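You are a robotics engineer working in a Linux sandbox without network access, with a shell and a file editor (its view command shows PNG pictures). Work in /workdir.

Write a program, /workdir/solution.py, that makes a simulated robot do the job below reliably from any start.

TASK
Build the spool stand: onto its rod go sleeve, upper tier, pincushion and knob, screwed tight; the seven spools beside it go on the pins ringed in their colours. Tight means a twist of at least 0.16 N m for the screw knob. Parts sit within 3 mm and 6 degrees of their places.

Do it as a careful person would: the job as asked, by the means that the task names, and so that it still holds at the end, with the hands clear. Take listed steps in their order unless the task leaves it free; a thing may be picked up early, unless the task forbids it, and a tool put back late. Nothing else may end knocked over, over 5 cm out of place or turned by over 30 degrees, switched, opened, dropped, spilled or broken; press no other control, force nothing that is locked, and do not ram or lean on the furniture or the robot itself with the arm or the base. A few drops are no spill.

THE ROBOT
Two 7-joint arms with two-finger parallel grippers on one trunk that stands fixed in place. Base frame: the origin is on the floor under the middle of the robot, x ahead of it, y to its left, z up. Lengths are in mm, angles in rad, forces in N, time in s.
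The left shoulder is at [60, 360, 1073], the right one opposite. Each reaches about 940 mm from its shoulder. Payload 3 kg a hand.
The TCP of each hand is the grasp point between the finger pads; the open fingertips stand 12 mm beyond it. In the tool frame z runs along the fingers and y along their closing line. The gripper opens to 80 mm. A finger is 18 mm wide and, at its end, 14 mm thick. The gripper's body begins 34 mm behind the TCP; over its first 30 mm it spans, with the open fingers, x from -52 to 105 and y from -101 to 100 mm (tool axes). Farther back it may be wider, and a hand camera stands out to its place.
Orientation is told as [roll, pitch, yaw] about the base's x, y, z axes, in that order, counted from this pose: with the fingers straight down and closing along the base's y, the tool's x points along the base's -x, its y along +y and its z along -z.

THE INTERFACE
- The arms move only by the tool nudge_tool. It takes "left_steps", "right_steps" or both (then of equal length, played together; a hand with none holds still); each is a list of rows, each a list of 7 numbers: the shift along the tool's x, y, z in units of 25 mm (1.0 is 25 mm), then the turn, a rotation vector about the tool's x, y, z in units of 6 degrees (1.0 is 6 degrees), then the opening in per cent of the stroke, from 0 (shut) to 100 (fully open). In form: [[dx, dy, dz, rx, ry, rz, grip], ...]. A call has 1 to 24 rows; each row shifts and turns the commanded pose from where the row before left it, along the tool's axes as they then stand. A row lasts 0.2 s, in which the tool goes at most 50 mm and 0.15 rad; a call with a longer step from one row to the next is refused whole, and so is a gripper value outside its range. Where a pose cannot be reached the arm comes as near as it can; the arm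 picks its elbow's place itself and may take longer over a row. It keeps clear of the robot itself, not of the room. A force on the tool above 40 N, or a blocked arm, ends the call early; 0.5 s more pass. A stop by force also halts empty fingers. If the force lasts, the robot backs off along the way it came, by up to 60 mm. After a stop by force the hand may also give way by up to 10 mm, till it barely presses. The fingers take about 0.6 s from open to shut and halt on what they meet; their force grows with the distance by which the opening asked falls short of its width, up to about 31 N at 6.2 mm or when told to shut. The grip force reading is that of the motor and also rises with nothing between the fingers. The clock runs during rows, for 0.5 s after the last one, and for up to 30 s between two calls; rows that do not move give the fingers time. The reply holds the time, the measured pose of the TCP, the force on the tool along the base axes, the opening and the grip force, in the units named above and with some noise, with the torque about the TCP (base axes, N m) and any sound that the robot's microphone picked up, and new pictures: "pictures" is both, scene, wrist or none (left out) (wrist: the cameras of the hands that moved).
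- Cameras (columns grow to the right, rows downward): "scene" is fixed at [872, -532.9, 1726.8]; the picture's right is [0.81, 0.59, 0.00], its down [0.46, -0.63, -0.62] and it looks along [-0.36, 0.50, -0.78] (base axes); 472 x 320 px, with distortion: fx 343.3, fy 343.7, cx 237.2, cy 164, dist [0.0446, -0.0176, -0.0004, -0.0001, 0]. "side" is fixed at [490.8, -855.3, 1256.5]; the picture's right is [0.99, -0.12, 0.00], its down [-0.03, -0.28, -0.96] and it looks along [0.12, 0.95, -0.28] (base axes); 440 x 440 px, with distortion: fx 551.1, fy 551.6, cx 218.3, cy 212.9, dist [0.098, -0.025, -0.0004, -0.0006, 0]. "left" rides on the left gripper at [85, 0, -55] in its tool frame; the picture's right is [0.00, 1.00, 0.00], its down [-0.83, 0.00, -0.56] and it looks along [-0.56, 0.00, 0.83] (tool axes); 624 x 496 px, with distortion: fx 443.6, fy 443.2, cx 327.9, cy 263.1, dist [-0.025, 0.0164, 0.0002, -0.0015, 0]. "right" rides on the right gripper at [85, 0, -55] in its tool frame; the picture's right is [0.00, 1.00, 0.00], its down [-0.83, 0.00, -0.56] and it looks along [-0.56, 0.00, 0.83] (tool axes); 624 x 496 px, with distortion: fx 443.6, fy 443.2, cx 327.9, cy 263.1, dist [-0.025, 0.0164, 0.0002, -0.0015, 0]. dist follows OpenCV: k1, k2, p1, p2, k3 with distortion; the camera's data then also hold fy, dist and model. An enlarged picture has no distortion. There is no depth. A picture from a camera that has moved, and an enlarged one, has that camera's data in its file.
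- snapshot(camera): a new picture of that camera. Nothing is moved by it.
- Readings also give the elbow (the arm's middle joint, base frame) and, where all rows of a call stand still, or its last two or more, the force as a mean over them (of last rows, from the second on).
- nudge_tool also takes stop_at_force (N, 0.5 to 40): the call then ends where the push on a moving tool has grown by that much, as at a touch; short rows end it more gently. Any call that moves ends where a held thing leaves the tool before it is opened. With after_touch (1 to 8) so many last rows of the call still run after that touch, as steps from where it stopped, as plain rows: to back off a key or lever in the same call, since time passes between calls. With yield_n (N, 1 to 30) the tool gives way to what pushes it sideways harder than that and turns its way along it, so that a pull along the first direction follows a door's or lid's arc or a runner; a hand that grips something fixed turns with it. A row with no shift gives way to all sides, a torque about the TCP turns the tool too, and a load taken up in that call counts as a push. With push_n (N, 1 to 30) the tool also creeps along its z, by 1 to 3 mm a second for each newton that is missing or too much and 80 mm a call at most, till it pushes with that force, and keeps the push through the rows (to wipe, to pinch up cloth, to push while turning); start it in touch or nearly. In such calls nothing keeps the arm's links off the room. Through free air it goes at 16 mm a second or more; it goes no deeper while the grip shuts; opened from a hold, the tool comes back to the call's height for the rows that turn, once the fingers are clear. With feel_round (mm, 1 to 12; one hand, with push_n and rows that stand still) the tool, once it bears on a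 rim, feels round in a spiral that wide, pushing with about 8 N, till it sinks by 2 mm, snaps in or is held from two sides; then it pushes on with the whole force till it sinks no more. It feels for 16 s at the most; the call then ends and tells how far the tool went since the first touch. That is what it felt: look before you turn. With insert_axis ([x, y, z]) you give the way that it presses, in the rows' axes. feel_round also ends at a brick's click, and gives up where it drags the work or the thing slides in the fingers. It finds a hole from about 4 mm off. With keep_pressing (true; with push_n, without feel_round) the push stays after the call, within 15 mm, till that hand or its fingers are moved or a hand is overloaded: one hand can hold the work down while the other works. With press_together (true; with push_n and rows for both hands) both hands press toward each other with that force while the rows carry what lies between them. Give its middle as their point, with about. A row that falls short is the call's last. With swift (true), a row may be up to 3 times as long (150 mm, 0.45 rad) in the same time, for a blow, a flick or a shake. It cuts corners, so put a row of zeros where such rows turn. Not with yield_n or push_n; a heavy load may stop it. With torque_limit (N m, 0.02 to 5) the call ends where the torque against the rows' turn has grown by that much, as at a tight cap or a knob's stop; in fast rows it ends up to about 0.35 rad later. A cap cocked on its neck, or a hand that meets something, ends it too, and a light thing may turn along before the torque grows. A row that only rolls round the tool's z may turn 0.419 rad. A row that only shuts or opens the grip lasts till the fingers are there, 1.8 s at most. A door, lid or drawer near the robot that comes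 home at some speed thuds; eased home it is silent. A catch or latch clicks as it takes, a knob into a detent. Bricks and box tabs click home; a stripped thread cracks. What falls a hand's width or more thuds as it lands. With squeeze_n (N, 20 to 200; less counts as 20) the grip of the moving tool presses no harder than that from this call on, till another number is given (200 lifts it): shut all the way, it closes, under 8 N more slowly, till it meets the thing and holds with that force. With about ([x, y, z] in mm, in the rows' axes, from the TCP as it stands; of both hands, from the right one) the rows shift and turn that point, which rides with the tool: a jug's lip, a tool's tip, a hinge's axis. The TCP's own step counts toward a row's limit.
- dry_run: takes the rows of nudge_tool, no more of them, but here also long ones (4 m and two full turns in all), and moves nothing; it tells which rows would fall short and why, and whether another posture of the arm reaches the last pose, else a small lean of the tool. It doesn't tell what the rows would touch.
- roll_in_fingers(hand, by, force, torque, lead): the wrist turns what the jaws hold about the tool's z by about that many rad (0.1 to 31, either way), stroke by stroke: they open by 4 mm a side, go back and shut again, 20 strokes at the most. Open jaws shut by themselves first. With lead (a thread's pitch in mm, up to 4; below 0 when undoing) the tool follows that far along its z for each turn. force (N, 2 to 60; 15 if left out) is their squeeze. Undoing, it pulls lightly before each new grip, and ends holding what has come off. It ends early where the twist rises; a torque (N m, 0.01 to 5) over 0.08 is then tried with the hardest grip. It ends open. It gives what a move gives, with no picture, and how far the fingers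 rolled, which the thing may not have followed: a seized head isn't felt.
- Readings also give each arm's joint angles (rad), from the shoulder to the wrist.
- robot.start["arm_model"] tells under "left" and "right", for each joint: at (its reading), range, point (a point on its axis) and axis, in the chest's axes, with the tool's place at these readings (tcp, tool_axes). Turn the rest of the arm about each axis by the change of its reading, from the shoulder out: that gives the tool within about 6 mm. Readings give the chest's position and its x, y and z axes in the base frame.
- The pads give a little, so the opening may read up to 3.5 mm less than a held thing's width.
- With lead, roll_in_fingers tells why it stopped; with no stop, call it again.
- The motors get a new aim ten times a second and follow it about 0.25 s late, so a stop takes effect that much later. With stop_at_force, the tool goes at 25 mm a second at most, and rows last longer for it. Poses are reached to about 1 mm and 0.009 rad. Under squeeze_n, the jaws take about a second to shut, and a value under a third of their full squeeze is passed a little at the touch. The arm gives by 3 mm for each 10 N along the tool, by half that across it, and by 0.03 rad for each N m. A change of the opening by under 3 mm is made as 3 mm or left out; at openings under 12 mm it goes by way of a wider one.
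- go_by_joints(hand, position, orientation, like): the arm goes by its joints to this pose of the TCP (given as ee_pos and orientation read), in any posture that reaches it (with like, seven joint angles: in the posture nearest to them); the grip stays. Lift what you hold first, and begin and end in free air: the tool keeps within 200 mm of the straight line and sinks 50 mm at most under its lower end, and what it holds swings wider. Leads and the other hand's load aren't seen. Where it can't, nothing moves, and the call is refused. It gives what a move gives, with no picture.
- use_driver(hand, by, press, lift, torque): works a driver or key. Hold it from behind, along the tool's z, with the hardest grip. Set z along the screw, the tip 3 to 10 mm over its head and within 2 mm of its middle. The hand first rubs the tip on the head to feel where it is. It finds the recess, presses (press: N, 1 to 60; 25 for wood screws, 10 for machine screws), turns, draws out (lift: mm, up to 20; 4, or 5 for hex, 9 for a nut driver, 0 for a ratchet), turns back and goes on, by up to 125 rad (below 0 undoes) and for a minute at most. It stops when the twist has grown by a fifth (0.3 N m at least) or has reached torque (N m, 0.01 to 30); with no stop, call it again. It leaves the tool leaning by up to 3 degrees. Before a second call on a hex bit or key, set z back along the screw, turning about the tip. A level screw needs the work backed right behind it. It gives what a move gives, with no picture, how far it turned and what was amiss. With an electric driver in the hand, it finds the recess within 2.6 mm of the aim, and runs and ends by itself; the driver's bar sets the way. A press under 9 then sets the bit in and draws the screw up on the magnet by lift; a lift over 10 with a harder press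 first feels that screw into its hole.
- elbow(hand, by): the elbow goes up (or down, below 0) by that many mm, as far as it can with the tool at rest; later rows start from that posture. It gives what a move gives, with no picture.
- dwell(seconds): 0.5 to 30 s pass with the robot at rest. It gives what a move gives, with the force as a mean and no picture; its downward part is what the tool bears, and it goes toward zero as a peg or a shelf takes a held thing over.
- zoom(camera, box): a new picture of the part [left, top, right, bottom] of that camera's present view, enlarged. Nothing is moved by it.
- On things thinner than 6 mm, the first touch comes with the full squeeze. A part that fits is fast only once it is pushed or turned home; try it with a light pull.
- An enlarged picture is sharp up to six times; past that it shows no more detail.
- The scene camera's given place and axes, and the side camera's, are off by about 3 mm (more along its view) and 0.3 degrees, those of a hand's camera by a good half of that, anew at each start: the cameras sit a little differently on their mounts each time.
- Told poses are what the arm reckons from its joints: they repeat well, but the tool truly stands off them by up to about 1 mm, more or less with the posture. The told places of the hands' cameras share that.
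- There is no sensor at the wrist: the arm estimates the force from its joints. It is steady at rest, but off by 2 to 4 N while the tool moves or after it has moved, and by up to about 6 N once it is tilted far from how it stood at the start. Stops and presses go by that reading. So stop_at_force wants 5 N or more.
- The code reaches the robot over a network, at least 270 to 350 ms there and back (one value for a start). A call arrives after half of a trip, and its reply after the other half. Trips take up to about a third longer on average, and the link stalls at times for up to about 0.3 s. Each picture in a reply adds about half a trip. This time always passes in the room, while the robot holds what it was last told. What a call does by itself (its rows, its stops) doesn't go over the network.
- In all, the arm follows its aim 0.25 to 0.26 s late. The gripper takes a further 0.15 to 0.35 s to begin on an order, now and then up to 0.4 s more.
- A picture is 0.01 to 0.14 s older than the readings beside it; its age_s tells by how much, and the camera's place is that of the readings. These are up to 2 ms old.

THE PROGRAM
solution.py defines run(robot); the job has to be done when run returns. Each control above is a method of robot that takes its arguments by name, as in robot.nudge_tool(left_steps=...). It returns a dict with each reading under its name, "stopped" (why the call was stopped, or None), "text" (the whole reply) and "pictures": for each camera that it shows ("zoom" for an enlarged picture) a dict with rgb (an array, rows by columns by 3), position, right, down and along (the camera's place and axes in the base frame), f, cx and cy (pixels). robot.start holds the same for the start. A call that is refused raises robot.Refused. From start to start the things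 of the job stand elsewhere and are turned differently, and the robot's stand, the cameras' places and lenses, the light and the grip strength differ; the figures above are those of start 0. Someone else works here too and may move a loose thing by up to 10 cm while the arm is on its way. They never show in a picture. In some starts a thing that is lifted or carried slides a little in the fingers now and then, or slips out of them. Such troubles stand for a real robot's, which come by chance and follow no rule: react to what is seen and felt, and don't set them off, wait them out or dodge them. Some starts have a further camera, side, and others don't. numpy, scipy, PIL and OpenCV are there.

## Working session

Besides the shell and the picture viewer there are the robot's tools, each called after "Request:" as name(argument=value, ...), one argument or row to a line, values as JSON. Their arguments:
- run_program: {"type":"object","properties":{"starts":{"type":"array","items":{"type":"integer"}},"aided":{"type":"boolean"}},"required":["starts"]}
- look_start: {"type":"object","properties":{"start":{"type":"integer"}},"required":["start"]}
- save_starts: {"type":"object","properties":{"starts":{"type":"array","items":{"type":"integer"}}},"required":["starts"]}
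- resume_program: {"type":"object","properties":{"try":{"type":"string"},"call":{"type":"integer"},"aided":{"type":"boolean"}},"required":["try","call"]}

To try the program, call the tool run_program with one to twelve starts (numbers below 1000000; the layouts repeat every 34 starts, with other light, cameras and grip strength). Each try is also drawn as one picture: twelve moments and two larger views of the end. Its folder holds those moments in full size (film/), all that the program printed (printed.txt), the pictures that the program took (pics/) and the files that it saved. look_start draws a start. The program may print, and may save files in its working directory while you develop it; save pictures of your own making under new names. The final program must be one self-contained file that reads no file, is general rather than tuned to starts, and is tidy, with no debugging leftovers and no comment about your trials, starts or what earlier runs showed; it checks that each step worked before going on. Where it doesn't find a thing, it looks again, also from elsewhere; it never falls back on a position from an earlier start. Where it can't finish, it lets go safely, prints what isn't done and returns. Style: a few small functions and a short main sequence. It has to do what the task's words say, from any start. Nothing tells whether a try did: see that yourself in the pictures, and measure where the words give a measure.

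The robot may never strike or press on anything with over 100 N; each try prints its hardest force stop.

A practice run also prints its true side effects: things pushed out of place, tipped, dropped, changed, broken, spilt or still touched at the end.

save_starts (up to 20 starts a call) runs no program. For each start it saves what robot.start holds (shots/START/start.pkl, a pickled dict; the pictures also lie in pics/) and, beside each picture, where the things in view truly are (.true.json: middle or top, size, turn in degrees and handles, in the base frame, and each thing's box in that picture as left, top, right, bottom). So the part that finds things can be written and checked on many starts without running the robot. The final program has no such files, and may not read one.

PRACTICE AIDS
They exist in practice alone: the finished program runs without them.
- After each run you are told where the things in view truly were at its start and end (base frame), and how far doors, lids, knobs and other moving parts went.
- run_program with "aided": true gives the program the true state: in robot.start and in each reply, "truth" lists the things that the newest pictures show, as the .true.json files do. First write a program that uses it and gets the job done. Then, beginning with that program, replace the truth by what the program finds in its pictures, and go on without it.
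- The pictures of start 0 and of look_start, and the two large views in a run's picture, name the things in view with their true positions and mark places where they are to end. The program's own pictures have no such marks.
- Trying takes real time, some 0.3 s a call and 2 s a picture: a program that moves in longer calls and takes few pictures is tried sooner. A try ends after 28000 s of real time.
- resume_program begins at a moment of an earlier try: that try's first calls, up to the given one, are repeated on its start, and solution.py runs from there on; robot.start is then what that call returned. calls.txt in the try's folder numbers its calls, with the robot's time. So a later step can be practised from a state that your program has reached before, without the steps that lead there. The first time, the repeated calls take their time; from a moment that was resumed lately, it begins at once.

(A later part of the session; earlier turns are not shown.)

View /workdir/v/a.png

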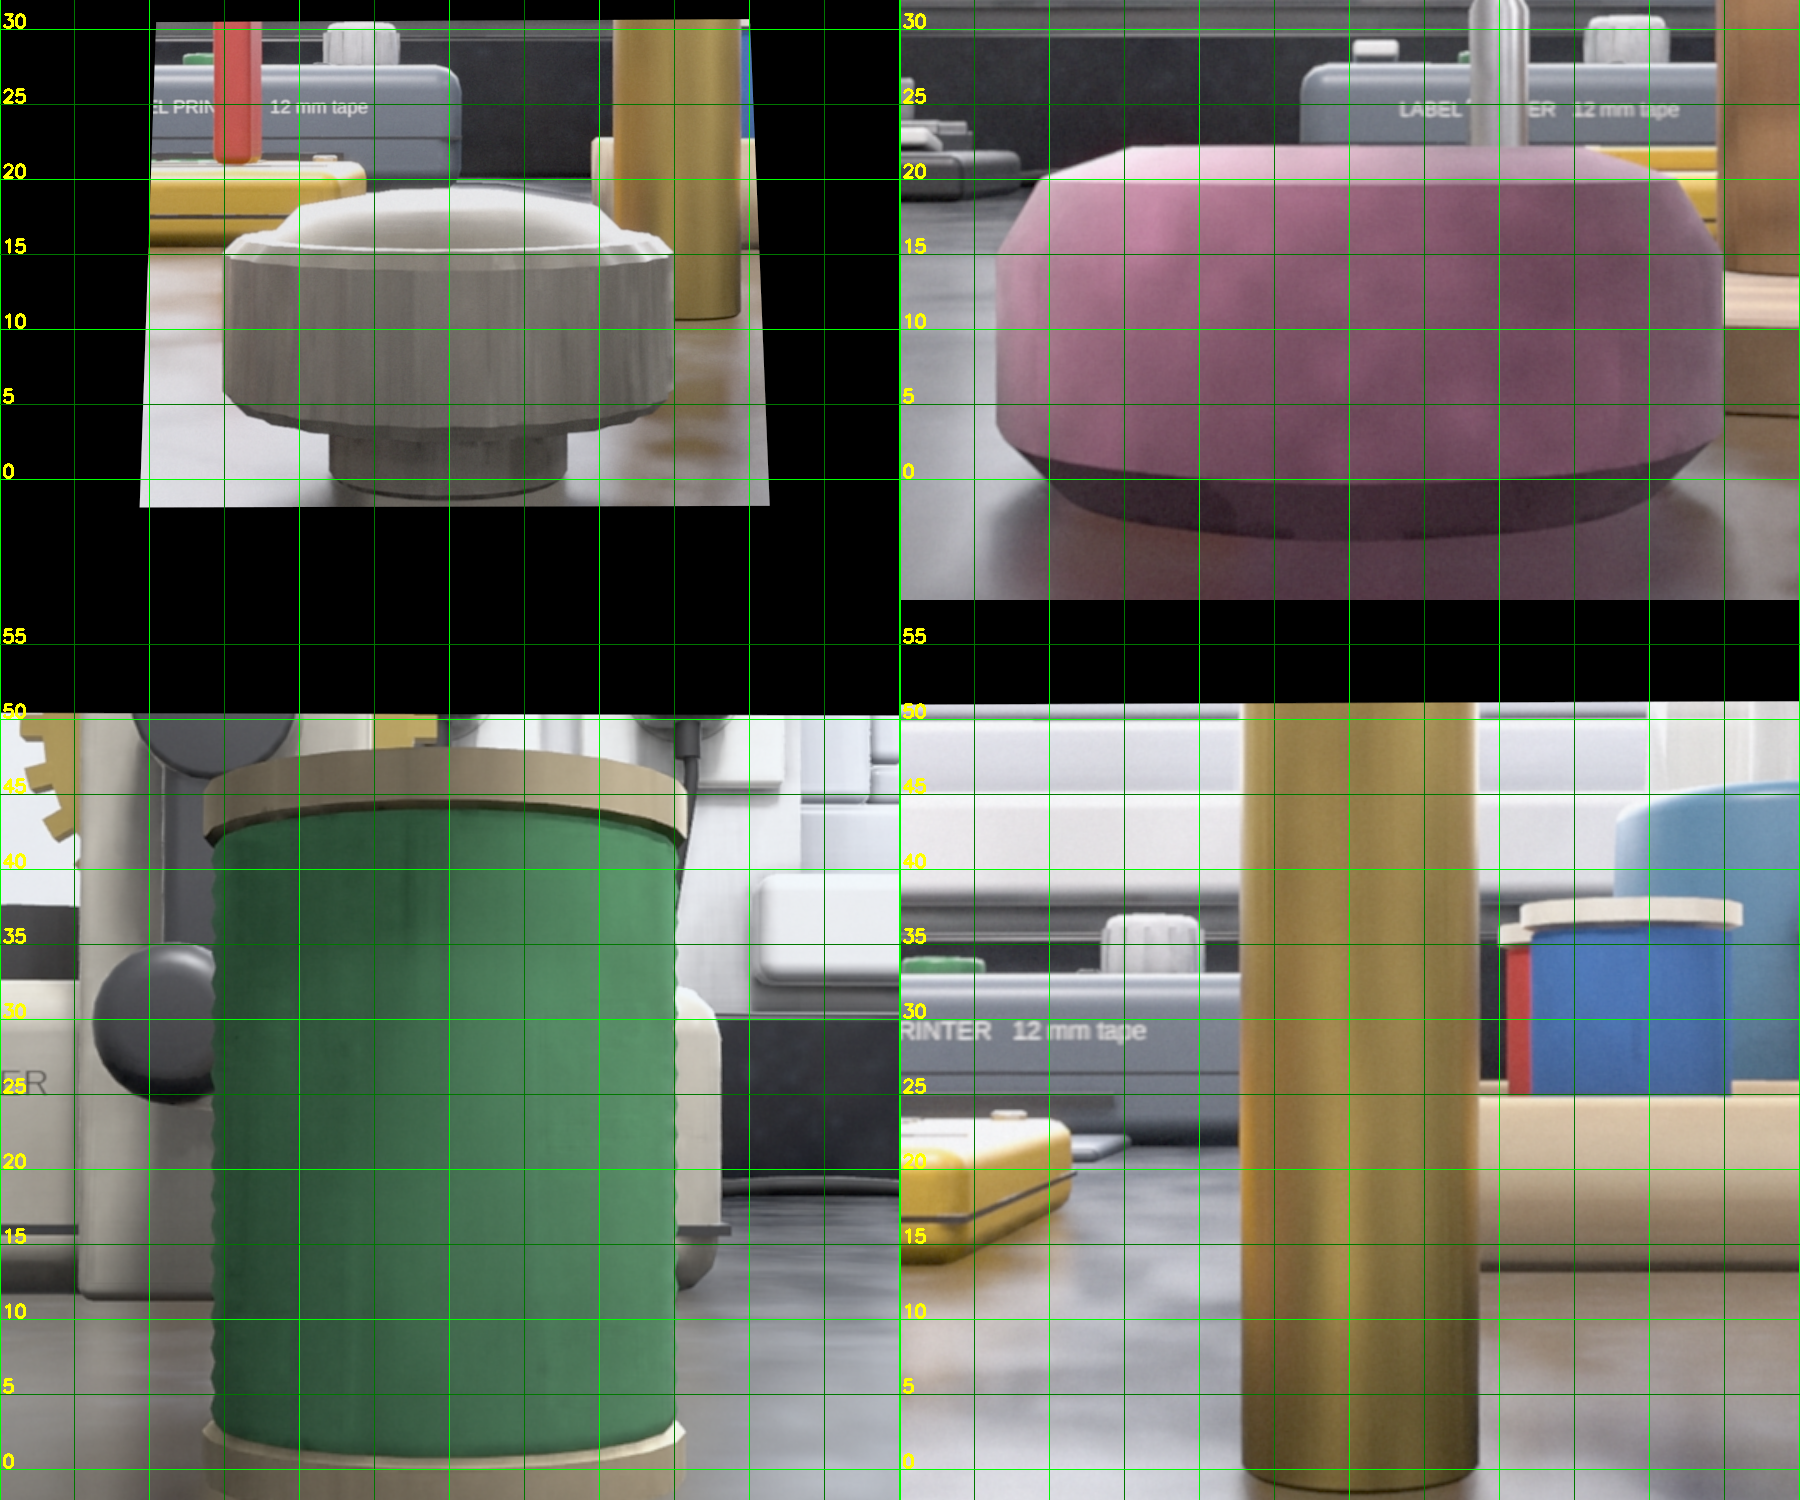

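```bash
cd /workdir && ls && wc -l src/*.py && cat mk.sh && cat src/a_head.py src/b_kin.py src/c_arm.py
```

```text
common.py
cv.py
dev.py
devtail.py
e1.py
e2.py
feas.py
fing.py
geo.py
lay.py
lib.py
load.py
log.txt
mk.sh
mont.py
o1.txt
o2.txt
pics
plan_test.py
prof.py
runs
scenes.py
shots
solution.py
src
start0
sv.py
t1.py
t2.py
t3.py
t4.py
t5.py
t6.py
tile.py
v
   22 src/a_head.py
  160 src/b_kin.py
  107 src/c_arm.py
  176 src/d_eye.py
  159 src/e_parts.py
  216 src/f_find.py
  150 src/g_plan.py
  170 src/h_order.py
  183 src/i_work.py
   50 src/j_main.py
 1393 total
#!/bin/bash
cat /workdir/src/*.py /workdir/devtail.py "$@" > /workdir/solution.py
"""Builds the spool stand.

Both hand cameras survey the counter. Each part is then moved by a grip that is planned
against a model of the arm and of everything seen, lined up by eye, lowered under a
force guard and checked in its seat. Lengths are in mm, angles in degrees unless noted.
"""
from copy import copy
from dataclasses import dataclass, field, replace
from functools import cached_property
from itertools import accumulate, product, takewhile

import cv2
import numpy as np
from scipy import ndimage
from scipy.optimize import linear_sum_assignment
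from scipy.spatial.transform import Rotation

UP = np.array([0.0, 0.0, 1.0])
POINTING_DOWN = np.diag([-1.0, 1.0, -1.0])
HANDS = ("left", "right")

COUNTER = 910.0

# ---------------------------------------------------------------- poses and kinematics
# A pose is [x, y, z, yaw, tilt]. The closing line stays level; the tilt swings the
# fingers away from the camera's side (above 0) or toward it (below 0).

def heading(yaw):
    """Level unit vectors at these bearings."""
    a = np.radians(yaw)
    return np.stack([np.cos(a), np.sin(a), np.zeros_like(a)], -1)


def bearing(v):
    return np.degrees(np.arctan2(v[..., 1], v[..., 0]))


def wrap(angle):
    return (angle + 180.0) % 360.0 - 180.0


def tool_axes(poses):
    """Rotation matrices of the tool at these poses."""
    poses = np.asarray(poses, float)
    ahead, tilt = heading(poses[..., 3]), np.radians(poses[..., 4:5])
    sin, cos = np.sin(tilt), np.cos(tilt)
    return np.stack([-cos * ahead - sin * UP, np.cross(UP, ahead), sin * ahead - cos * UP], -1)


def steps_between(a, b, stride, turn):
    gap = np.abs(np.asarray(b) - a)
    return int(max(1, np.ceil(np.max(np.linalg.norm(gap[..., :3], axis=-1)) / stride),
                   np.ceil(np.max(np.linalg.norm(gap[..., 3:], axis=-1)) / turn)))


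class Kinematics:
    """One arm's joint chain; every method works on a batch of postures."""

    def __init__(self, model, chest):
        self.at = np.array(model["at"])
        self.low, self.high = np.array(model["range"]).T
        self.points = np.array(model["point"]) + chest
        self.axes = np.array(model["axis"]) / np.linalg.norm(model["axis"], axis=1)[:, None]
        self.tcp = np.array(model["tcp"]) + chest
        self.tool = np.array(model["tool_axes"]).T
        self.shoulder, self.skews = self.points[0], np.cross(np.eye(3), self.axes[:, None])

    def forward(self, q):
        """TCP, tool axes, joint points and joint axes."""
        angles = (q - self.at)[..., None, None]
        turn = np.eye(3) + np.sin(angles) * self.skews + (1 - np.cos(angles)) * (self.skews @ self.skews)
        for joint in range(1, 7):
            turn[:, joint] = turn[:, joint - 1] @ turn[:, joint]
        links = np.einsum("njab,jb->nja", turn, np.diff([*self.points, self.tcp], axis=0))
        ends = self.shoulder + np.cumsum(links, 1)
        return ends[:, -1], turn[:, -1] @ self.tool, ends - links, np.einsum("njab,jb->nja", turn, self.axes)

    def track(self, q, poses, rounds=2):
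        """Postures at the poses by least joint motion, as the arm moves, and the miss in mm."""
        goal = tool_axes(poses)
        for left in range(rounds, -1, -1):
            tcp, tool, points, axes = self.forward(q)
            error = np.concatenate([(poses[:, :3] - tcp) / 1000,
                                    0.5 * np.cross(tool, goal, axis=1).sum(2)], 1)
            if not left:
                return q, 1000 * np.linalg.norm(error * [1, 1, 1, 0.2, 0.2, 0.2], axis=1)
            jacobian = np.concatenate([np.cross(axes, (tcp[:, None] - points) / 1000), axes], 2)
            gram = jacobian.transpose(0, 2, 1) @ jacobian + 2e-5 * np.eye(6)
            step = (jacobian @ np.linalg.solve(gram, error[..., None]))[..., 0]
            q = q + step * np.minimum(1, 0.35 / (np.abs(step).max(1, keepdims=True) + 1e-9))

    def follow(self, q, start, end, stride, turn):
        """Yields pose, posture and ease (below 0: out of reach) along straight moves."""
        count = steps_between(start, end, stride, turn)
        for i in range(1, count + 1):
            poses = start + (end - start) * i / count
            q, miss = self.track(q, poses, 4 if i == count else 2)
            yield poses, q, np.where(miss < (1 if i == count else 12), self.ease(q), -1.0)

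    def ease(self, q):
        """Radians to spare before a joint limit or a stretched elbow."""
        spare = np.minimum(q - self.low, self.high - q).min(1) - 0.06
        return np.minimum(spare, q[:, 3] - 0.6)

    def spheres(self, q):
        """Centres and radii of balls that cover the wrist and forearm."""
        tcp, tool, points, axes = self.forward(q)
        wrist, across, back = points[:, 4], axes[:, 5], -tool[:, :, 2]
        forearm = axes[:, 4] * np.sign(np.sum(axes[:, 4] * (points[:, 3] - wrist), 1))[:, None]
        balls = [(tcp + back * d, 47) for d in (165, 205, 235)]
        balls += [(wrist + forearm * d, 58) for d in (0, 70, 150, 230, 310, 384)]
        balls += [(wrist + forearm * d + across * s, 52) for d in (0, 80, 160) for s in (-20, 75)]
        return np.stack([c for c, _ in balls], 1), np.array([r for _, r in balls], float)


# ---------------------------------------------------------------- clearance

def outline(corners, y_from, y_to, spacing=4.0):
    """Bars [x, z, y_from, y_to] along the tool's y that trace a line in its x-z plane."""
    bars = []
    for a, b in zip(corners[:-1], corners[1:]):
        count = int(np.ceil(np.hypot(b[0] - a[0], b[1] - a[1]) / spacing))
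        bars += [[x, z, y_from, y_to] for x, z in np.linspace(a, b, count, endpoint=False)]
    return bars + [[*corners[-1], y_from, y_to]]


HAND_BODY = np.array(
    outline([(-31, -107), (-25, -70), (-19, -34), (19, -34), (25, -70), (31, -107)], -102, 102, 6)
    + outline([(-52, -82), (-52, -45), (-22, -45)], -17, 17, 5)
    + outline([(87, -82), (109, -70), (95, -48), (74, -62), (87, -82)], -13, 13, 7)
    + outline([(78, -70), (28, -87)], -6, 6, 6)
    + outline([(-44, -150), (-44, -108)], -20, 20, 14) + outline([(44, -150), (44, -108)], -20, 20, 14)
    + outline([(-33, -145), (-33, -108), (33, -108), (33, -145)], -92, 100, 22))


def finger_bars(opening):
    half = opening / 2
    tip, root = [(-9, -9), (-9, 12), (9, 12), (9, -9)], [(-10, -34), (-10, -16), (10, -16), (10, -34)]
    return np.array(outline(tip, half, half + 15, 7) + outline(tip, -half - 15, -half, 7)
                    + outline(root, half + 6, half + 26, 10) + outline(root, -half - 26, -half - 6, 10))


def gap(beside, above):
    """Distance to a post from the level gap to its side and the height over its top."""
    return np.where((beside > 0) & (above > 0), np.hypot(beside, above), np.maximum(beside, above))


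def room_among(points, posts):
    """Level distance from each point to the nearest of the posts [x, y, radius, top]."""
    return (np.linalg.norm(points[:, None, :2] - posts[:, :2], axis=2) - posts[:, 2]).min(1, initial=999)


def bars_clearance(bars, poses, posts, enough=15.0):
    """Least distance from the bars, at each pose, to the posts, up to `enough`."""
    poses, posts = poses.astype(np.float32), posts.astype(np.float32)
    x, z, y_from, y_to = bars.astype(np.float32).T
    tilt, yaw = np.radians(poses[:, 4:5]), np.radians(poses[:, 3:4])
    ahead = z * np.sin(tilt) - x * np.cos(tilt)
    height = poses[:, 2:3] - z * np.cos(tilt) - x * np.sin(tilt)
    dx, dy = posts[:, 0] - poses[:, 0:1], posts[:, 1] - poses[:, 1:2]
    forward, side = dx * np.cos(yaw) + dy * np.sin(yaw), dy * np.cos(yaw) - dx * np.sin(yaw)
    slack = posts[:, 2] + enough
    at, post = np.nonzero((np.abs(side) < y_to.max() + slack) & (posts[:, 3] > height.min(1, keepdims=True) - enough)
                          & (forward > ahead.min(1, keepdims=True) - slack)
                          & (forward < ahead.max(1, keepdims=True) + slack))
    least = np.full(len(poses), enough)
    for first in range(0, len(at), 2000):
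        i, j = at[first:first + 2000], post[first:first + 2000]
        aside = side[i, j][:, None]
        beside = np.hypot(ahead[i] - forward[i, j][:, None], aside - np.clip(aside, y_from, y_to)) - posts[j, 2:3]
        np.minimum.at(least, i, gap(beside, height[i] - posts[j, 3:4]).min(1))
    return least


def balls_clearance(centres, radii, posts):
    """Least distance from each set of balls to the posts and the counter."""
    least = np.full(len(centres), 999.0)
    for (x, y, z), radius in zip(centres.transpose(1, 2, 0)[..., None], radii):
        near = posts[(posts[:, 3] > z.min() - radius - 20) & (posts[:, 0] - posts[:, 2] < x.max() + radius + 20)]
        gaps = gap(np.hypot(x - near[:, 0], y - near[:, 1]) - near[:, 2], z - near[:, 3])
        least = np.minimum(least, np.hstack([gaps, z - COUNTER]).min(1) - radius)
    return least

# ---------------------------------------------------------------- driving the arms

TOUCH = 6.0    # N


class Setback(Exception):
    """A step did not work; the scene has to be looked at again."""


class Arm:
    """Moves one arm and keeps track of the pose that it has been told to hold."""

    def __init__(self, robot, hand):
        self.robot, self.hand, self.reply = robot, hand, robot.start
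        self.kin = Kinematics(robot.start["arm_model"][hand], np.array(robot.start["chest position"]))
        self.rest_posture = np.array([0.0, -0.45, 0.0, 2.0, 0.0, 1.59, 0.0])
        self.rest = np.array([*self.kin.forward(self.rest_posture[None])[0][0], 0.0, 0.0])
        self.opening, self.camera = 80.0, HandCamera()
        self.load, self.load_pose = None, None
        self.aim = np.zeros(5)
        self.adopt_pose()

    def read(self, name):
        return np.array(self.reply[f"{self.hand}_{name}"], float)

    def axes(self):
        return Rotation.from_euler("xyz", self.read("orientation")).as_matrix() @ POINTING_DOWN

    def adopt_pose(self, turned=0.0):
        """Takes the measured pose as the one told, after the arm has moved by itself."""
        self.aim_axes = axes = self.axes()
        yaw = self.aim[3] + turned
        yaw += wrap(bearing(axes[:, 1]) - 90 - yaw)
        tilt = np.degrees(np.arctan2(axes[:, 2] @ heading(yaw), -axes[2, 2]))
        self.aim = np.array([*self.read("ee_pos"), yaw, tilt])

    def nudge(self, rows, **options):
        grip = float(np.clip(self.opening / 0.8, 0, 100))
        steps = [[*map(float, row), grip] for row in rows]
        self.reply = self.robot.nudge_tool(**{f"{self.hand}_steps": steps}, **options)
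        if self.load:
            place, axes = self.load_pose
            self.load.place, self.load.axes = self.read("ee_pos") + self.axes() @ place, self.axes() @ axes
        return self.reply["stopped"]

    def hold(self, part):
        """From now on the part follows the tool in the model."""
        self.load = part
        self.load_pose = self.axes().T @ (part.place - self.read("ee_pos")), self.axes().T @ part.axes

    def picture(self):
        self.nudge([np.zeros(6)], pictures="both")
        return self.camera.picture(self.reply["pictures"][self.hand], self.read("ee_pos"), self.axes(),
                                   self.read("opening"))

    def rows_to(self, poses):
        rows, place, axes = [], self.aim[:3], self.aim_axes
        for pose, next_axes in zip(poses, tool_axes(poses)):
            turn = Rotation.from_matrix(axes.T @ next_axes).as_rotvec(degrees=True)
            rows.append([*(axes.T @ (pose[:3] - place) / 25), *(turn / 6)])
            place, axes = pose[:3], next_axes
        return rows

    def move(self, *waypoints, stride=35.0, **options):
        """Goes straight from waypoint to waypoint; returns why it was stopped, or None."""
        poses, last = [], self.aim
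        for point in np.array(waypoints, float):
            if not np.allclose(point, last) or len(waypoints) == 1:
                poses += list(np.linspace(last, point, steps_between(last, point, stride, 7.0) + 1)[1:])
            last = point
        for first in range(0, len(poses), 24):
            leg, start = np.array(poses[first:first + 24]), self.aim
            stopped = self.nudge(self.rows_to(leg), **options)
            self.aim, self.aim_axes = leg[-1], tool_axes(leg[-1])
            if stopped and "row's line" in stopped:
                way = leg[-1] - start
                self.aim = start + way * ((self.read("ee_pos") - start[:3]) @ way[:3]) / (way[:3] @ way[:3])
            elif stopped or np.linalg.norm(self.read("ee_pos") - self.aim[:3]) > 6:
                self.aim = min(leg, key=lambda pose: np.linalg.norm(pose[:3] - self.read("ee_pos")))
                self.adopt_pose()
                raise Setback(f"the {self.hand} arm was held up on its way")
            if stopped:
                return stopped
        return None

    def shift(self, by, **options):
        return self.move(self.aim + [*by, 0, 0], **options)

    def set_opening(self, opening):
        self.opening = opening
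        self.nudge([np.zeros(6)])

    def lower(self, *waypoints):
        """Goes down until something pushes back; a touch that is gone at once is passed over."""
        waypoints = list(waypoints)
        for _ in range(3):
            height = self.aim[2]
            if not self.move(*waypoints, stop_at_force=TOUCH) or self.aim[2] > height - 1.5:
                return
            waypoints = [point for point in waypoints[:-1] if point[2] < self.aim[2]] + waypoints[-1:]

    def take_rest_posture(self):
        self.reply = self.robot.go_by_joints(hand=self.hand, position=self.rest[:3].tolist(),
                                             orientation=[0.0, 0.0, 0.0], like=self.rest_posture.tolist())
        self.aim, self.aim_axes = self.rest.copy(), tool_axes(self.rest)
```

```bash
cd /workdir && cat src/d_eye.py src/e_parts.py
```

```text
# ---------------------------------------------------------------- pictures and edge fitting

def unit(v):
    return v / (np.linalg.norm(v, axis=-1, keepdims=True) + 1e-9)


def lookup(image, pixels):
    """The image's values at these pixel positions (any shape), zero outside."""
    flat = pixels.reshape(-1, 2).astype(np.float32)
    grid = np.resize(flat, (len(flat) // 1024 + 1, 1024, 2))
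    values = cv2.remap(image, grid, None, cv2.INTER_LINEAR).reshape(-1, *image.shape[2:])
    return values[:len(flat)].reshape(pixels.shape[:-1] + image.shape[2:])


def edge_field(rgb, faint=5.0):
    """Per pixel the cosine and sine of twice the edge normal's angle, fading with contrast."""
    smooth = cv2.GaussianBlur(rgb, (0, 0), 0.8)
    du, dv = (cv2.Sobel(smooth, -1, *order, scale=1 / 8) for order in ((1, 0), (0, 1)))
    uu, vv, uv = (du * du).sum(2), (dv * dv).sum(2), (du * dv).sum(2)
    return np.dstack([uu - vv, 2 * uv]) / (uu + vv + faint ** 2)[..., None]


def doubled(normals):
    u, v = normals[..., 0], normals[..., 1]
    return np.stack([u * u - v * v, 2 * u * v], -1)


class Camera:
    """A pinhole with lens distortion; `usable` is 0 at the border and on the fingers."""

    def __init__(self, position, axes, lens):
        self.position, self.axes, self.lens = position, axes, lens
        self.usable = np.pad(np.ones(np.array(lens["rgb"].shape[:2]) - 6, np.float32), 3)

    def pixels(self, points):
        x, y, depth = np.moveaxis((points - self.position) @ self.axes.T, -1, 0)
        x, y = (np.clip(v / np.maximum(depth, 1.0), -2, 2) for v in (x, y))
        (k1, k2, p1, p2, _), lens, r2 = self.lens["dist"], self.lens, x * x + y * y
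        grow = 1 + k1 * r2 + k2 * r2 * r2
        return np.stack([lens["cx"] + lens["f"] * (x * grow + 2 * p1 * x * y + p2 * (r2 + 2 * x * x)),
                         lens["cy"] + lens["fy"] * (y * grow + 2 * p2 * x * y + p1 * (r2 + 2 * y * y))], -1)

    def mask_fingers(self, tcp, axes, opening):
        half = opening / 2
        for side in (-1, 1):
            for box in (((-10, 10), (half - 1, half + 15), (-11, 13)), ((-11, 11), (half + 6, half + 27), (-36, -9))):
                corners = np.array(list(product(*box))) * [1, side, 1]
                outline_px = self.pixels(tcp + corners @ axes.T).round().astype(np.int32)
                cv2.fillConvexPoly(self.usable, cv2.convexHull(outline_px), 0)
        self.usable = cv2.erode(self.usable, np.ones((5, 5)))

    def shows(self, pixels):
        return lookup(self.usable, pixels) > 0.99


class Picture(Camera):
    def __init__(self, shot, position, tint=1.0):
        super().__init__(position, np.array([shot[k] for k in ("right", "down", "along")]), shot)
        self.rgb = (shot["rgb"] / tint).astype(np.float32)

    @cached_property
    def field(self):
        return cv2.GaussianBlur(edge_field(self.rgb), (0, 0), 1.0)

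    def edge_steps(self, pixels, normals, span=7):
        """Offsets along each normal and the weight of a colour step there."""
        offsets = np.arange(-span - 1.0, span + 1.5, 0.5)
        line = pixels[:, None] + offsets[:, None] * normals[:, None]
        along = normals[:, None, ::-1] * [1, -1]
        colours = sum(lookup(self.rgb, line + k * along) for k in (-1, 0, 1)) / 3
        slope = np.linalg.norm(ndimage.gaussian_filter1d(colours, 1.6, axis=1, order=1), axis=2) * 2
        before, here, after = slope[:, :-2], slope[:, 1:-1], slope[:, 2:]
        peak = (here > before) & (here >= after)
        centre = 0.25 * (after - before) / np.maximum(2 * here - before - after, 1e-6)
        return offsets[1:-1] + np.where(peak, centre, 0), peak * here ** 2 / (here ** 2 + 6.0 ** 2)


def edge_samples(picture, points, tangents, origin, freedoms):
    """Pixels and normals of edge points, and how the pixels move with each freedom."""
    pixels = picture.pixels(points)
    normals = unit(picture.pixels(points + 0.1 * tangents) - pixels)[:, ::-1] * [1, -1]
    motion = freedoms[:, :3] + np.cross(np.radians(freedoms[:, 3:]), (points - origin)[:, None])
    return pixels, normals, (picture.pixels(points[:, None] + 0.01 * motion) - pixels[:, None]) / 0.01


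def coarse_match(pictures, samples, reach):
    """The grid point, within `reach` of the first freedoms, where the edge directions agree best."""
    gain = np.abs(np.vstack([flow for _, _, flow in samples])).mean(0).max(1)
    ticks = [np.linspace(-r, r, 2 * min(int(r * g / 2.5) + 1, 40) + 1) for r, g in zip(reach, gain)]
    grid = np.array(list(product(*ticks)), np.float32)
    votes = -1e-3 * np.linalg.norm(grid, axis=1)
    for picture, (pixels, normals, flow) in zip(pictures, samples):
        moved = pixels.astype(np.float32) + np.tensordot(grid, flow[:, :len(reach)].astype(np.float32), (1, 1))
        votes += lookup(picture.field, moved).reshape(len(grid), -1) @ doubled(normals).ravel()
    return grid[np.argmax(votes)]


def fine_match(pictures, samples):
    """Robust least squares over all freedoms; also gives the share of edges that were met."""
    slopes = np.vstack([np.einsum("nkd,nd->nk", flow, normals) for _, normals, flow in samples])
    offsets, strength = map(np.vstack, zip(*(picture.edge_steps(pixels, normals)
                                             for picture, (pixels, normals, _) in zip(pictures, samples))))
    amounts = np.zeros(slopes.shape[1])
    for width in np.geomspace(3.0, 1.0, 10):
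        miss = offsets - (slopes @ amounts)[:, None]
        weight = strength * np.exp(-0.5 * (miss / width) ** 2)
        weight /= np.maximum(weight.sum(1, keepdims=True), 1)
        met = weight.sum(1)
        amounts += np.linalg.solve((slopes.T * met) @ slopes + 4 * np.eye(len(amounts)),
                                   slopes.T @ (weight * miss).sum(1) - 4 * amounts)
    return amounts, met.mean()


def align(pictures, edges, place, axes, freedoms, reach):
    """Moves a body until its edges lie on those in the pictures.

    `edges(picture, place, axes)` gives the visible edge points and tangents. A freedom is a
    shift and a turn; the first ones are searched within `reach`. Returns the place, the axes
    and the share of edges met (0 where too little is in view).
    """
    freedoms, share = np.array(freedoms, float), 0.0
    for stage in ("coarse", "fine", "fine"):
        samples = [edge_samples(picture, *edges(picture, place, axes), place, freedoms) for picture in pictures]
        if sum(len(pixels) for pixels, _, _ in samples) < 20:
            return place, axes, 0.0
        if stage == "coarse":
            twist = coarse_match(pictures, samples, reach) @ freedoms[:len(reach)]
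        else:
            amounts, share = fine_match(pictures, samples)
            twist = amounts @ freedoms
        place, axes = place + twist[:3], Rotation.from_rotvec(twist[3:], degrees=True).as_matrix() @ axes
    return place, axes, share


def shifts(directions):
    return [[*direction, 0, 0, 0] for direction in directions]


def turns(directions):
    return [[0, 0, 0, *direction] for direction in directions]


# Edges of a fully open finger that its hand's camera sees, in the tool frame.
FINGER_EDGES = np.array([[(9, 54.2, 7.6), (9, 54.1, -4.6)], [(9, 49.2, 7.6), (9, 49.25, -4.6)],
                         [(9, 48, -5.4), (9, 41, -5.35)], [(8, 48.2, -5.4), (-8, 48.35, -5.15)],
                         [(9, 53, 9.5), (9, 41, 9.45)], [(-9, 47, -5.2), (-9, 41, -5.1)]])
CAMERA_MOUNT = np.array([85.0, 0.0, -55.0])


class HandCamera:
    """Learns its true place on the tool and its colour cast from the open fingers in view."""

    def __init__(self):
        self.mounts, self.greys = [], []

    def learn(self, shot, tcp, axes):
        lines = np.vstack([FINGER_EDGES, FINGER_EDGES * [1, -1, 1]])
        points = np.linspace(lines[:, 0], lines[:, 1], 12).reshape(-1, 3)
        tangents = np.tile(unit(lines[:, 1] - lines[:, 0]), (12, 1))
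        picture = Picture(shot, tcp + axes @ CAMERA_MOUNT)
        place, _, share = align([picture], lambda _, at, turn: (at + points @ turn.T, tangents @ turn.T),
                                tcp, axes, shifts(2 * picture.axes), [2.5, 2.5, 4])
        if share > 0.55:
            pads = np.array(list(product([9], [-47, -45, -43, 43, 45, 47], range(-3, 7))))
            self.mounts.append(CAMERA_MOUNT + axes.T @ (tcp - place))
            self.greys.append(lookup(picture.rgb, picture.pixels(place + pads @ axes.T)).mean(0))

    def picture(self, shot, tcp, axes, opening):
        if opening > 79 and len(self.mounts) < 12:
            self.learn(shot, tcp, axes)
        grey = np.mean(self.greys or [np.ones(3)], 0)
        picture = Picture(shot, tcp + axes @ np.median(self.mounts or [CAMERA_MOUNT], 0), grey / grey.mean())
        picture.mask_fingers(tcp, axes, opening)
        return picture


# ---------------------------------------------------------------- the parts
# A shape is a list of upright cylinders [x, y, radius, bottom, top] over the part's foot.
# A flat one is a circle drawn on the part: a bore's mouth or a coloured ring.

RING = 18.3
PIN_LENGTH = 31.0


def pin_places(count, radius):
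    return radius * heading(np.arange(count) * 360.0 / count)


def pinned(count, radius, deck):
    return [row for x, y, _ in pin_places(count, radius)
            for row in ([x, y, RING, deck, deck], [x, y, 3, deck, deck + PIN_LENGTH])]


def stacked(*rings):
    return [[0, 0, *ring] for ring in rings]


@dataclass(frozen=True, eq=False)
class Kind:
    shape: np.ndarray
    face: tuple            # radius and height of the round face that it is found by
    swatch: tuple          # radius and height at which its colour is read
    width: float           # of the place where the fingers take it
    hold: float            # height of the TCP over its foot
    tilts: tuple           # of the grips to choose from
    pins: tuple = ()       # count, radius and deck height

    @property
    def height(self):
        return self.shape[:, 4].max()

    @property
    def radius(self):
        return self.shape[:, 2].max()


BASE = Kind(np.array(stacked((68, 0, 24), (4, 24, 172)) + pinned(4, 47, 24)), (68, 24), (17, 24),
            8, 150, (0, 20, 40, -20, -40, -60), (4, 47, 24))
TIER = Kind(np.array(stacked((58, 0, 8), (10.5, 8, 60), (4.5, 60, 60)) + pinned(3, 38, 8)), (58, 8), (17, 8),
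            21, 53, (35, 40, 45, -35, -42, -50, 0, 20), (3, 38, 8))
SLEEVE = Kind(np.array(stacked((7.75, 0, 54), (5.3, 54, 54))), (7.75, 54), (6.5, 54),
              15.5, 46, (-65, -70, -75, -80, 0, 15, 30, -20, -35, -50))
CUSHION = Kind(np.array(stacked((23.5, 6, 16), (20.5, 0, 22), (4.5, 22, 22))), (23, 14), (12, 22),
               47, 17, (0, 10, 20, 30, -15, -30, -45))
KNOB = Kind(np.array(stacked((14.7, 6, 16), (8, 0, 6), (10, 16, 19))), (14.7, 14), (5, 19),
            29.5, 17, (0, 15, 25, 35, -20, -35, -50))
SPOOL = Kind(np.array(stacked((16, 0, 3), (15.5, 3, 42), (16, 42, 45), (3.7, 45, 45))), (16, 45), (15.6, 22),
             31, 37, (0, 10, 20, 30, 40, 45, -20, -35, -50, -65, -80))

THREAD_HUES = {"red": 1, "orange": 25, "yellow": 52, "green": 130, "blue": -140, "purple": -88, "white": None}
# Name: kind and hue (None is white). Big things come first, as they rule out look-alikes.
WANTED = {"base": (BASE, 31), "tier": (TIER, 31), "pincushion": (CUSHION, -38),
          **{f"{colour} spool": (SPOOL, hue) for colour, hue in THREAD_HUES.items()},
          "knob": (KNOB, None), "sleeve": (SLEEVE, 48)}


def upright(yaw):
    return Rotation.from_euler("z", yaw, degrees=True).as_matrix()


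@dataclass(eq=False)
class Part:
    name: str
    kind: Kind
    place: np.ndarray
    axes: np.ndarray = field(default_factory=lambda: np.eye(3))
    host: "Part" = None
    seat: np.ndarray = None    # where its foot belongs, in the host's frame
    mounted: bool = False


def hidden(points, eye, shape):
    """Which points lie behind or inside the shape's cylinders, as seen from the eye."""
    x, y, radius, bottom, top = shape[shape[:, 4] > shape[:, 3]].T
    ray = (eye - points)[:, None]
    rise = np.where(np.abs(ray[..., 2]) < 1e-6, 1e-6, ray[..., 2])
    ends = np.stack([bottom + 0.3 - points[:, 2:], top - 0.3 - points[:, 2:]]) / rise
    first, last = np.maximum(ends.min(0), 0), np.minimum(ends.max(0), 1)
    offset = np.stack([x, y], -1) - points[:, None, :2]
    nearest = np.clip((offset * ray[..., :2]).sum(2) / ((ray[..., :2] ** 2).sum(2) + 1e-9), first, last)
    passing = np.linalg.norm(offset - nearest[..., None] * ray[..., :2], axis=2)
    return ((first < last) & (passing < radius - 0.3)).any(1)


def contours(shape, eye):
    """Points and tangents on the rims and side outlines of a shape, as seen from the eye."""
    points, tangents = [], []
    for x, y, radius, bottom, top in shape:
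        outward = heading(np.linspace(0, 360, int(12 + 6 * radius ** 0.7), endpoint=False))
        for z in {bottom, top}:
            points.append([x, y, z] + radius * outward)
            tangents.append(np.cross(UP, outward))
        toward = eye[:2] - [x, y]
        spread = np.degrees(np.arccos(min(radius / (np.linalg.norm(toward) + 1e-9), 1.0)))
        heights = np.arange(bottom + 2, top - 1, 2.0)[:, None]
        for side in heading(bearing(toward) + np.array([-spread, spread])):
            points.append([x, y, 0] + radius * side + heights * UP)
            tangents.append(np.tile(UP, (len(heights), 1)))
    return np.vstack(points), np.vstack(tangents)


def in_sight(camera, points, parts):
    seen = camera.shows(camera.pixels(points))
    for part in parts:
        eye = (camera.position - part.place) @ part.axes
        seen &= ~hidden((points - part.place) @ part.axes, eye, part.kind.shape)
    return seen


def edges_of(shape, others):
    """The edge function, for `align`, of a shape that the other parts may hide."""
    def edges(camera, place, axes):
        eye = (camera.position - place) @ axes
        points, tangents = contours(shape, eye)
        open_view = ~hidden(points, eye, shape)
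        points, tangents = place + points[open_view] @ axes.T, tangents[open_view] @ axes.T
        crosswise = np.linalg.norm(np.cross(tangents, unit(points - camera.position)), axis=1) > 0.25
        seen = crosswise & in_sight(camera, points, others)
        return points[seen], tangents[seen]
    return edges


def riders(part, parts):
    """The parts that are mounted on this one, or on those."""
    return [rider for other in parts if other.mounted and other.host is part
            for rider in (other, *riders(other, parts))]


def set_pose(part, parts, place, axes):
    """Puts a part there in the model, and with it all that it carries."""
    turn = axes @ part.axes.T
    for rider in riders(part, parts):
        rider.place, rider.axes = place + turn @ (rider.place - part.place), turn @ rider.axes
    part.place, part.axes = place, axes


def whole_shape(part, parts):
    shapes = [part.kind.shape]
    for rider in riders(part, parts):
        shape = rider.kind.shape.copy()
        feet = (rider.place + shape[:, :2] @ rider.axes[:, :2].T - part.place) @ part.axes
        shape[:, :2], shape[:, 3:] = feet[:, :2], shape[:, 3:] + feet[:, 2:]
        shapes.append(shape)
    return np.vstack(shapes)


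def locate(pictures, part, parts, reach, swing=2.0):
    """Fits a part, with all that it carries, on the level where it stands: place, axes, share."""
    others = [other for other in parts if other is not part and other not in riders(part, parts)]
    freedoms, reaches = shifts(2 * np.eye(3)[:2]), [reach / 2] * 2
    if part.kind.pins:
        freedoms, reaches = freedoms + turns([2 * UP]), reaches + [swing / 2] * (swing > 2)
    return align(pictures, edges_of(whole_shape(part, parts), others), part.place, part.axes, freedoms, reaches)
```

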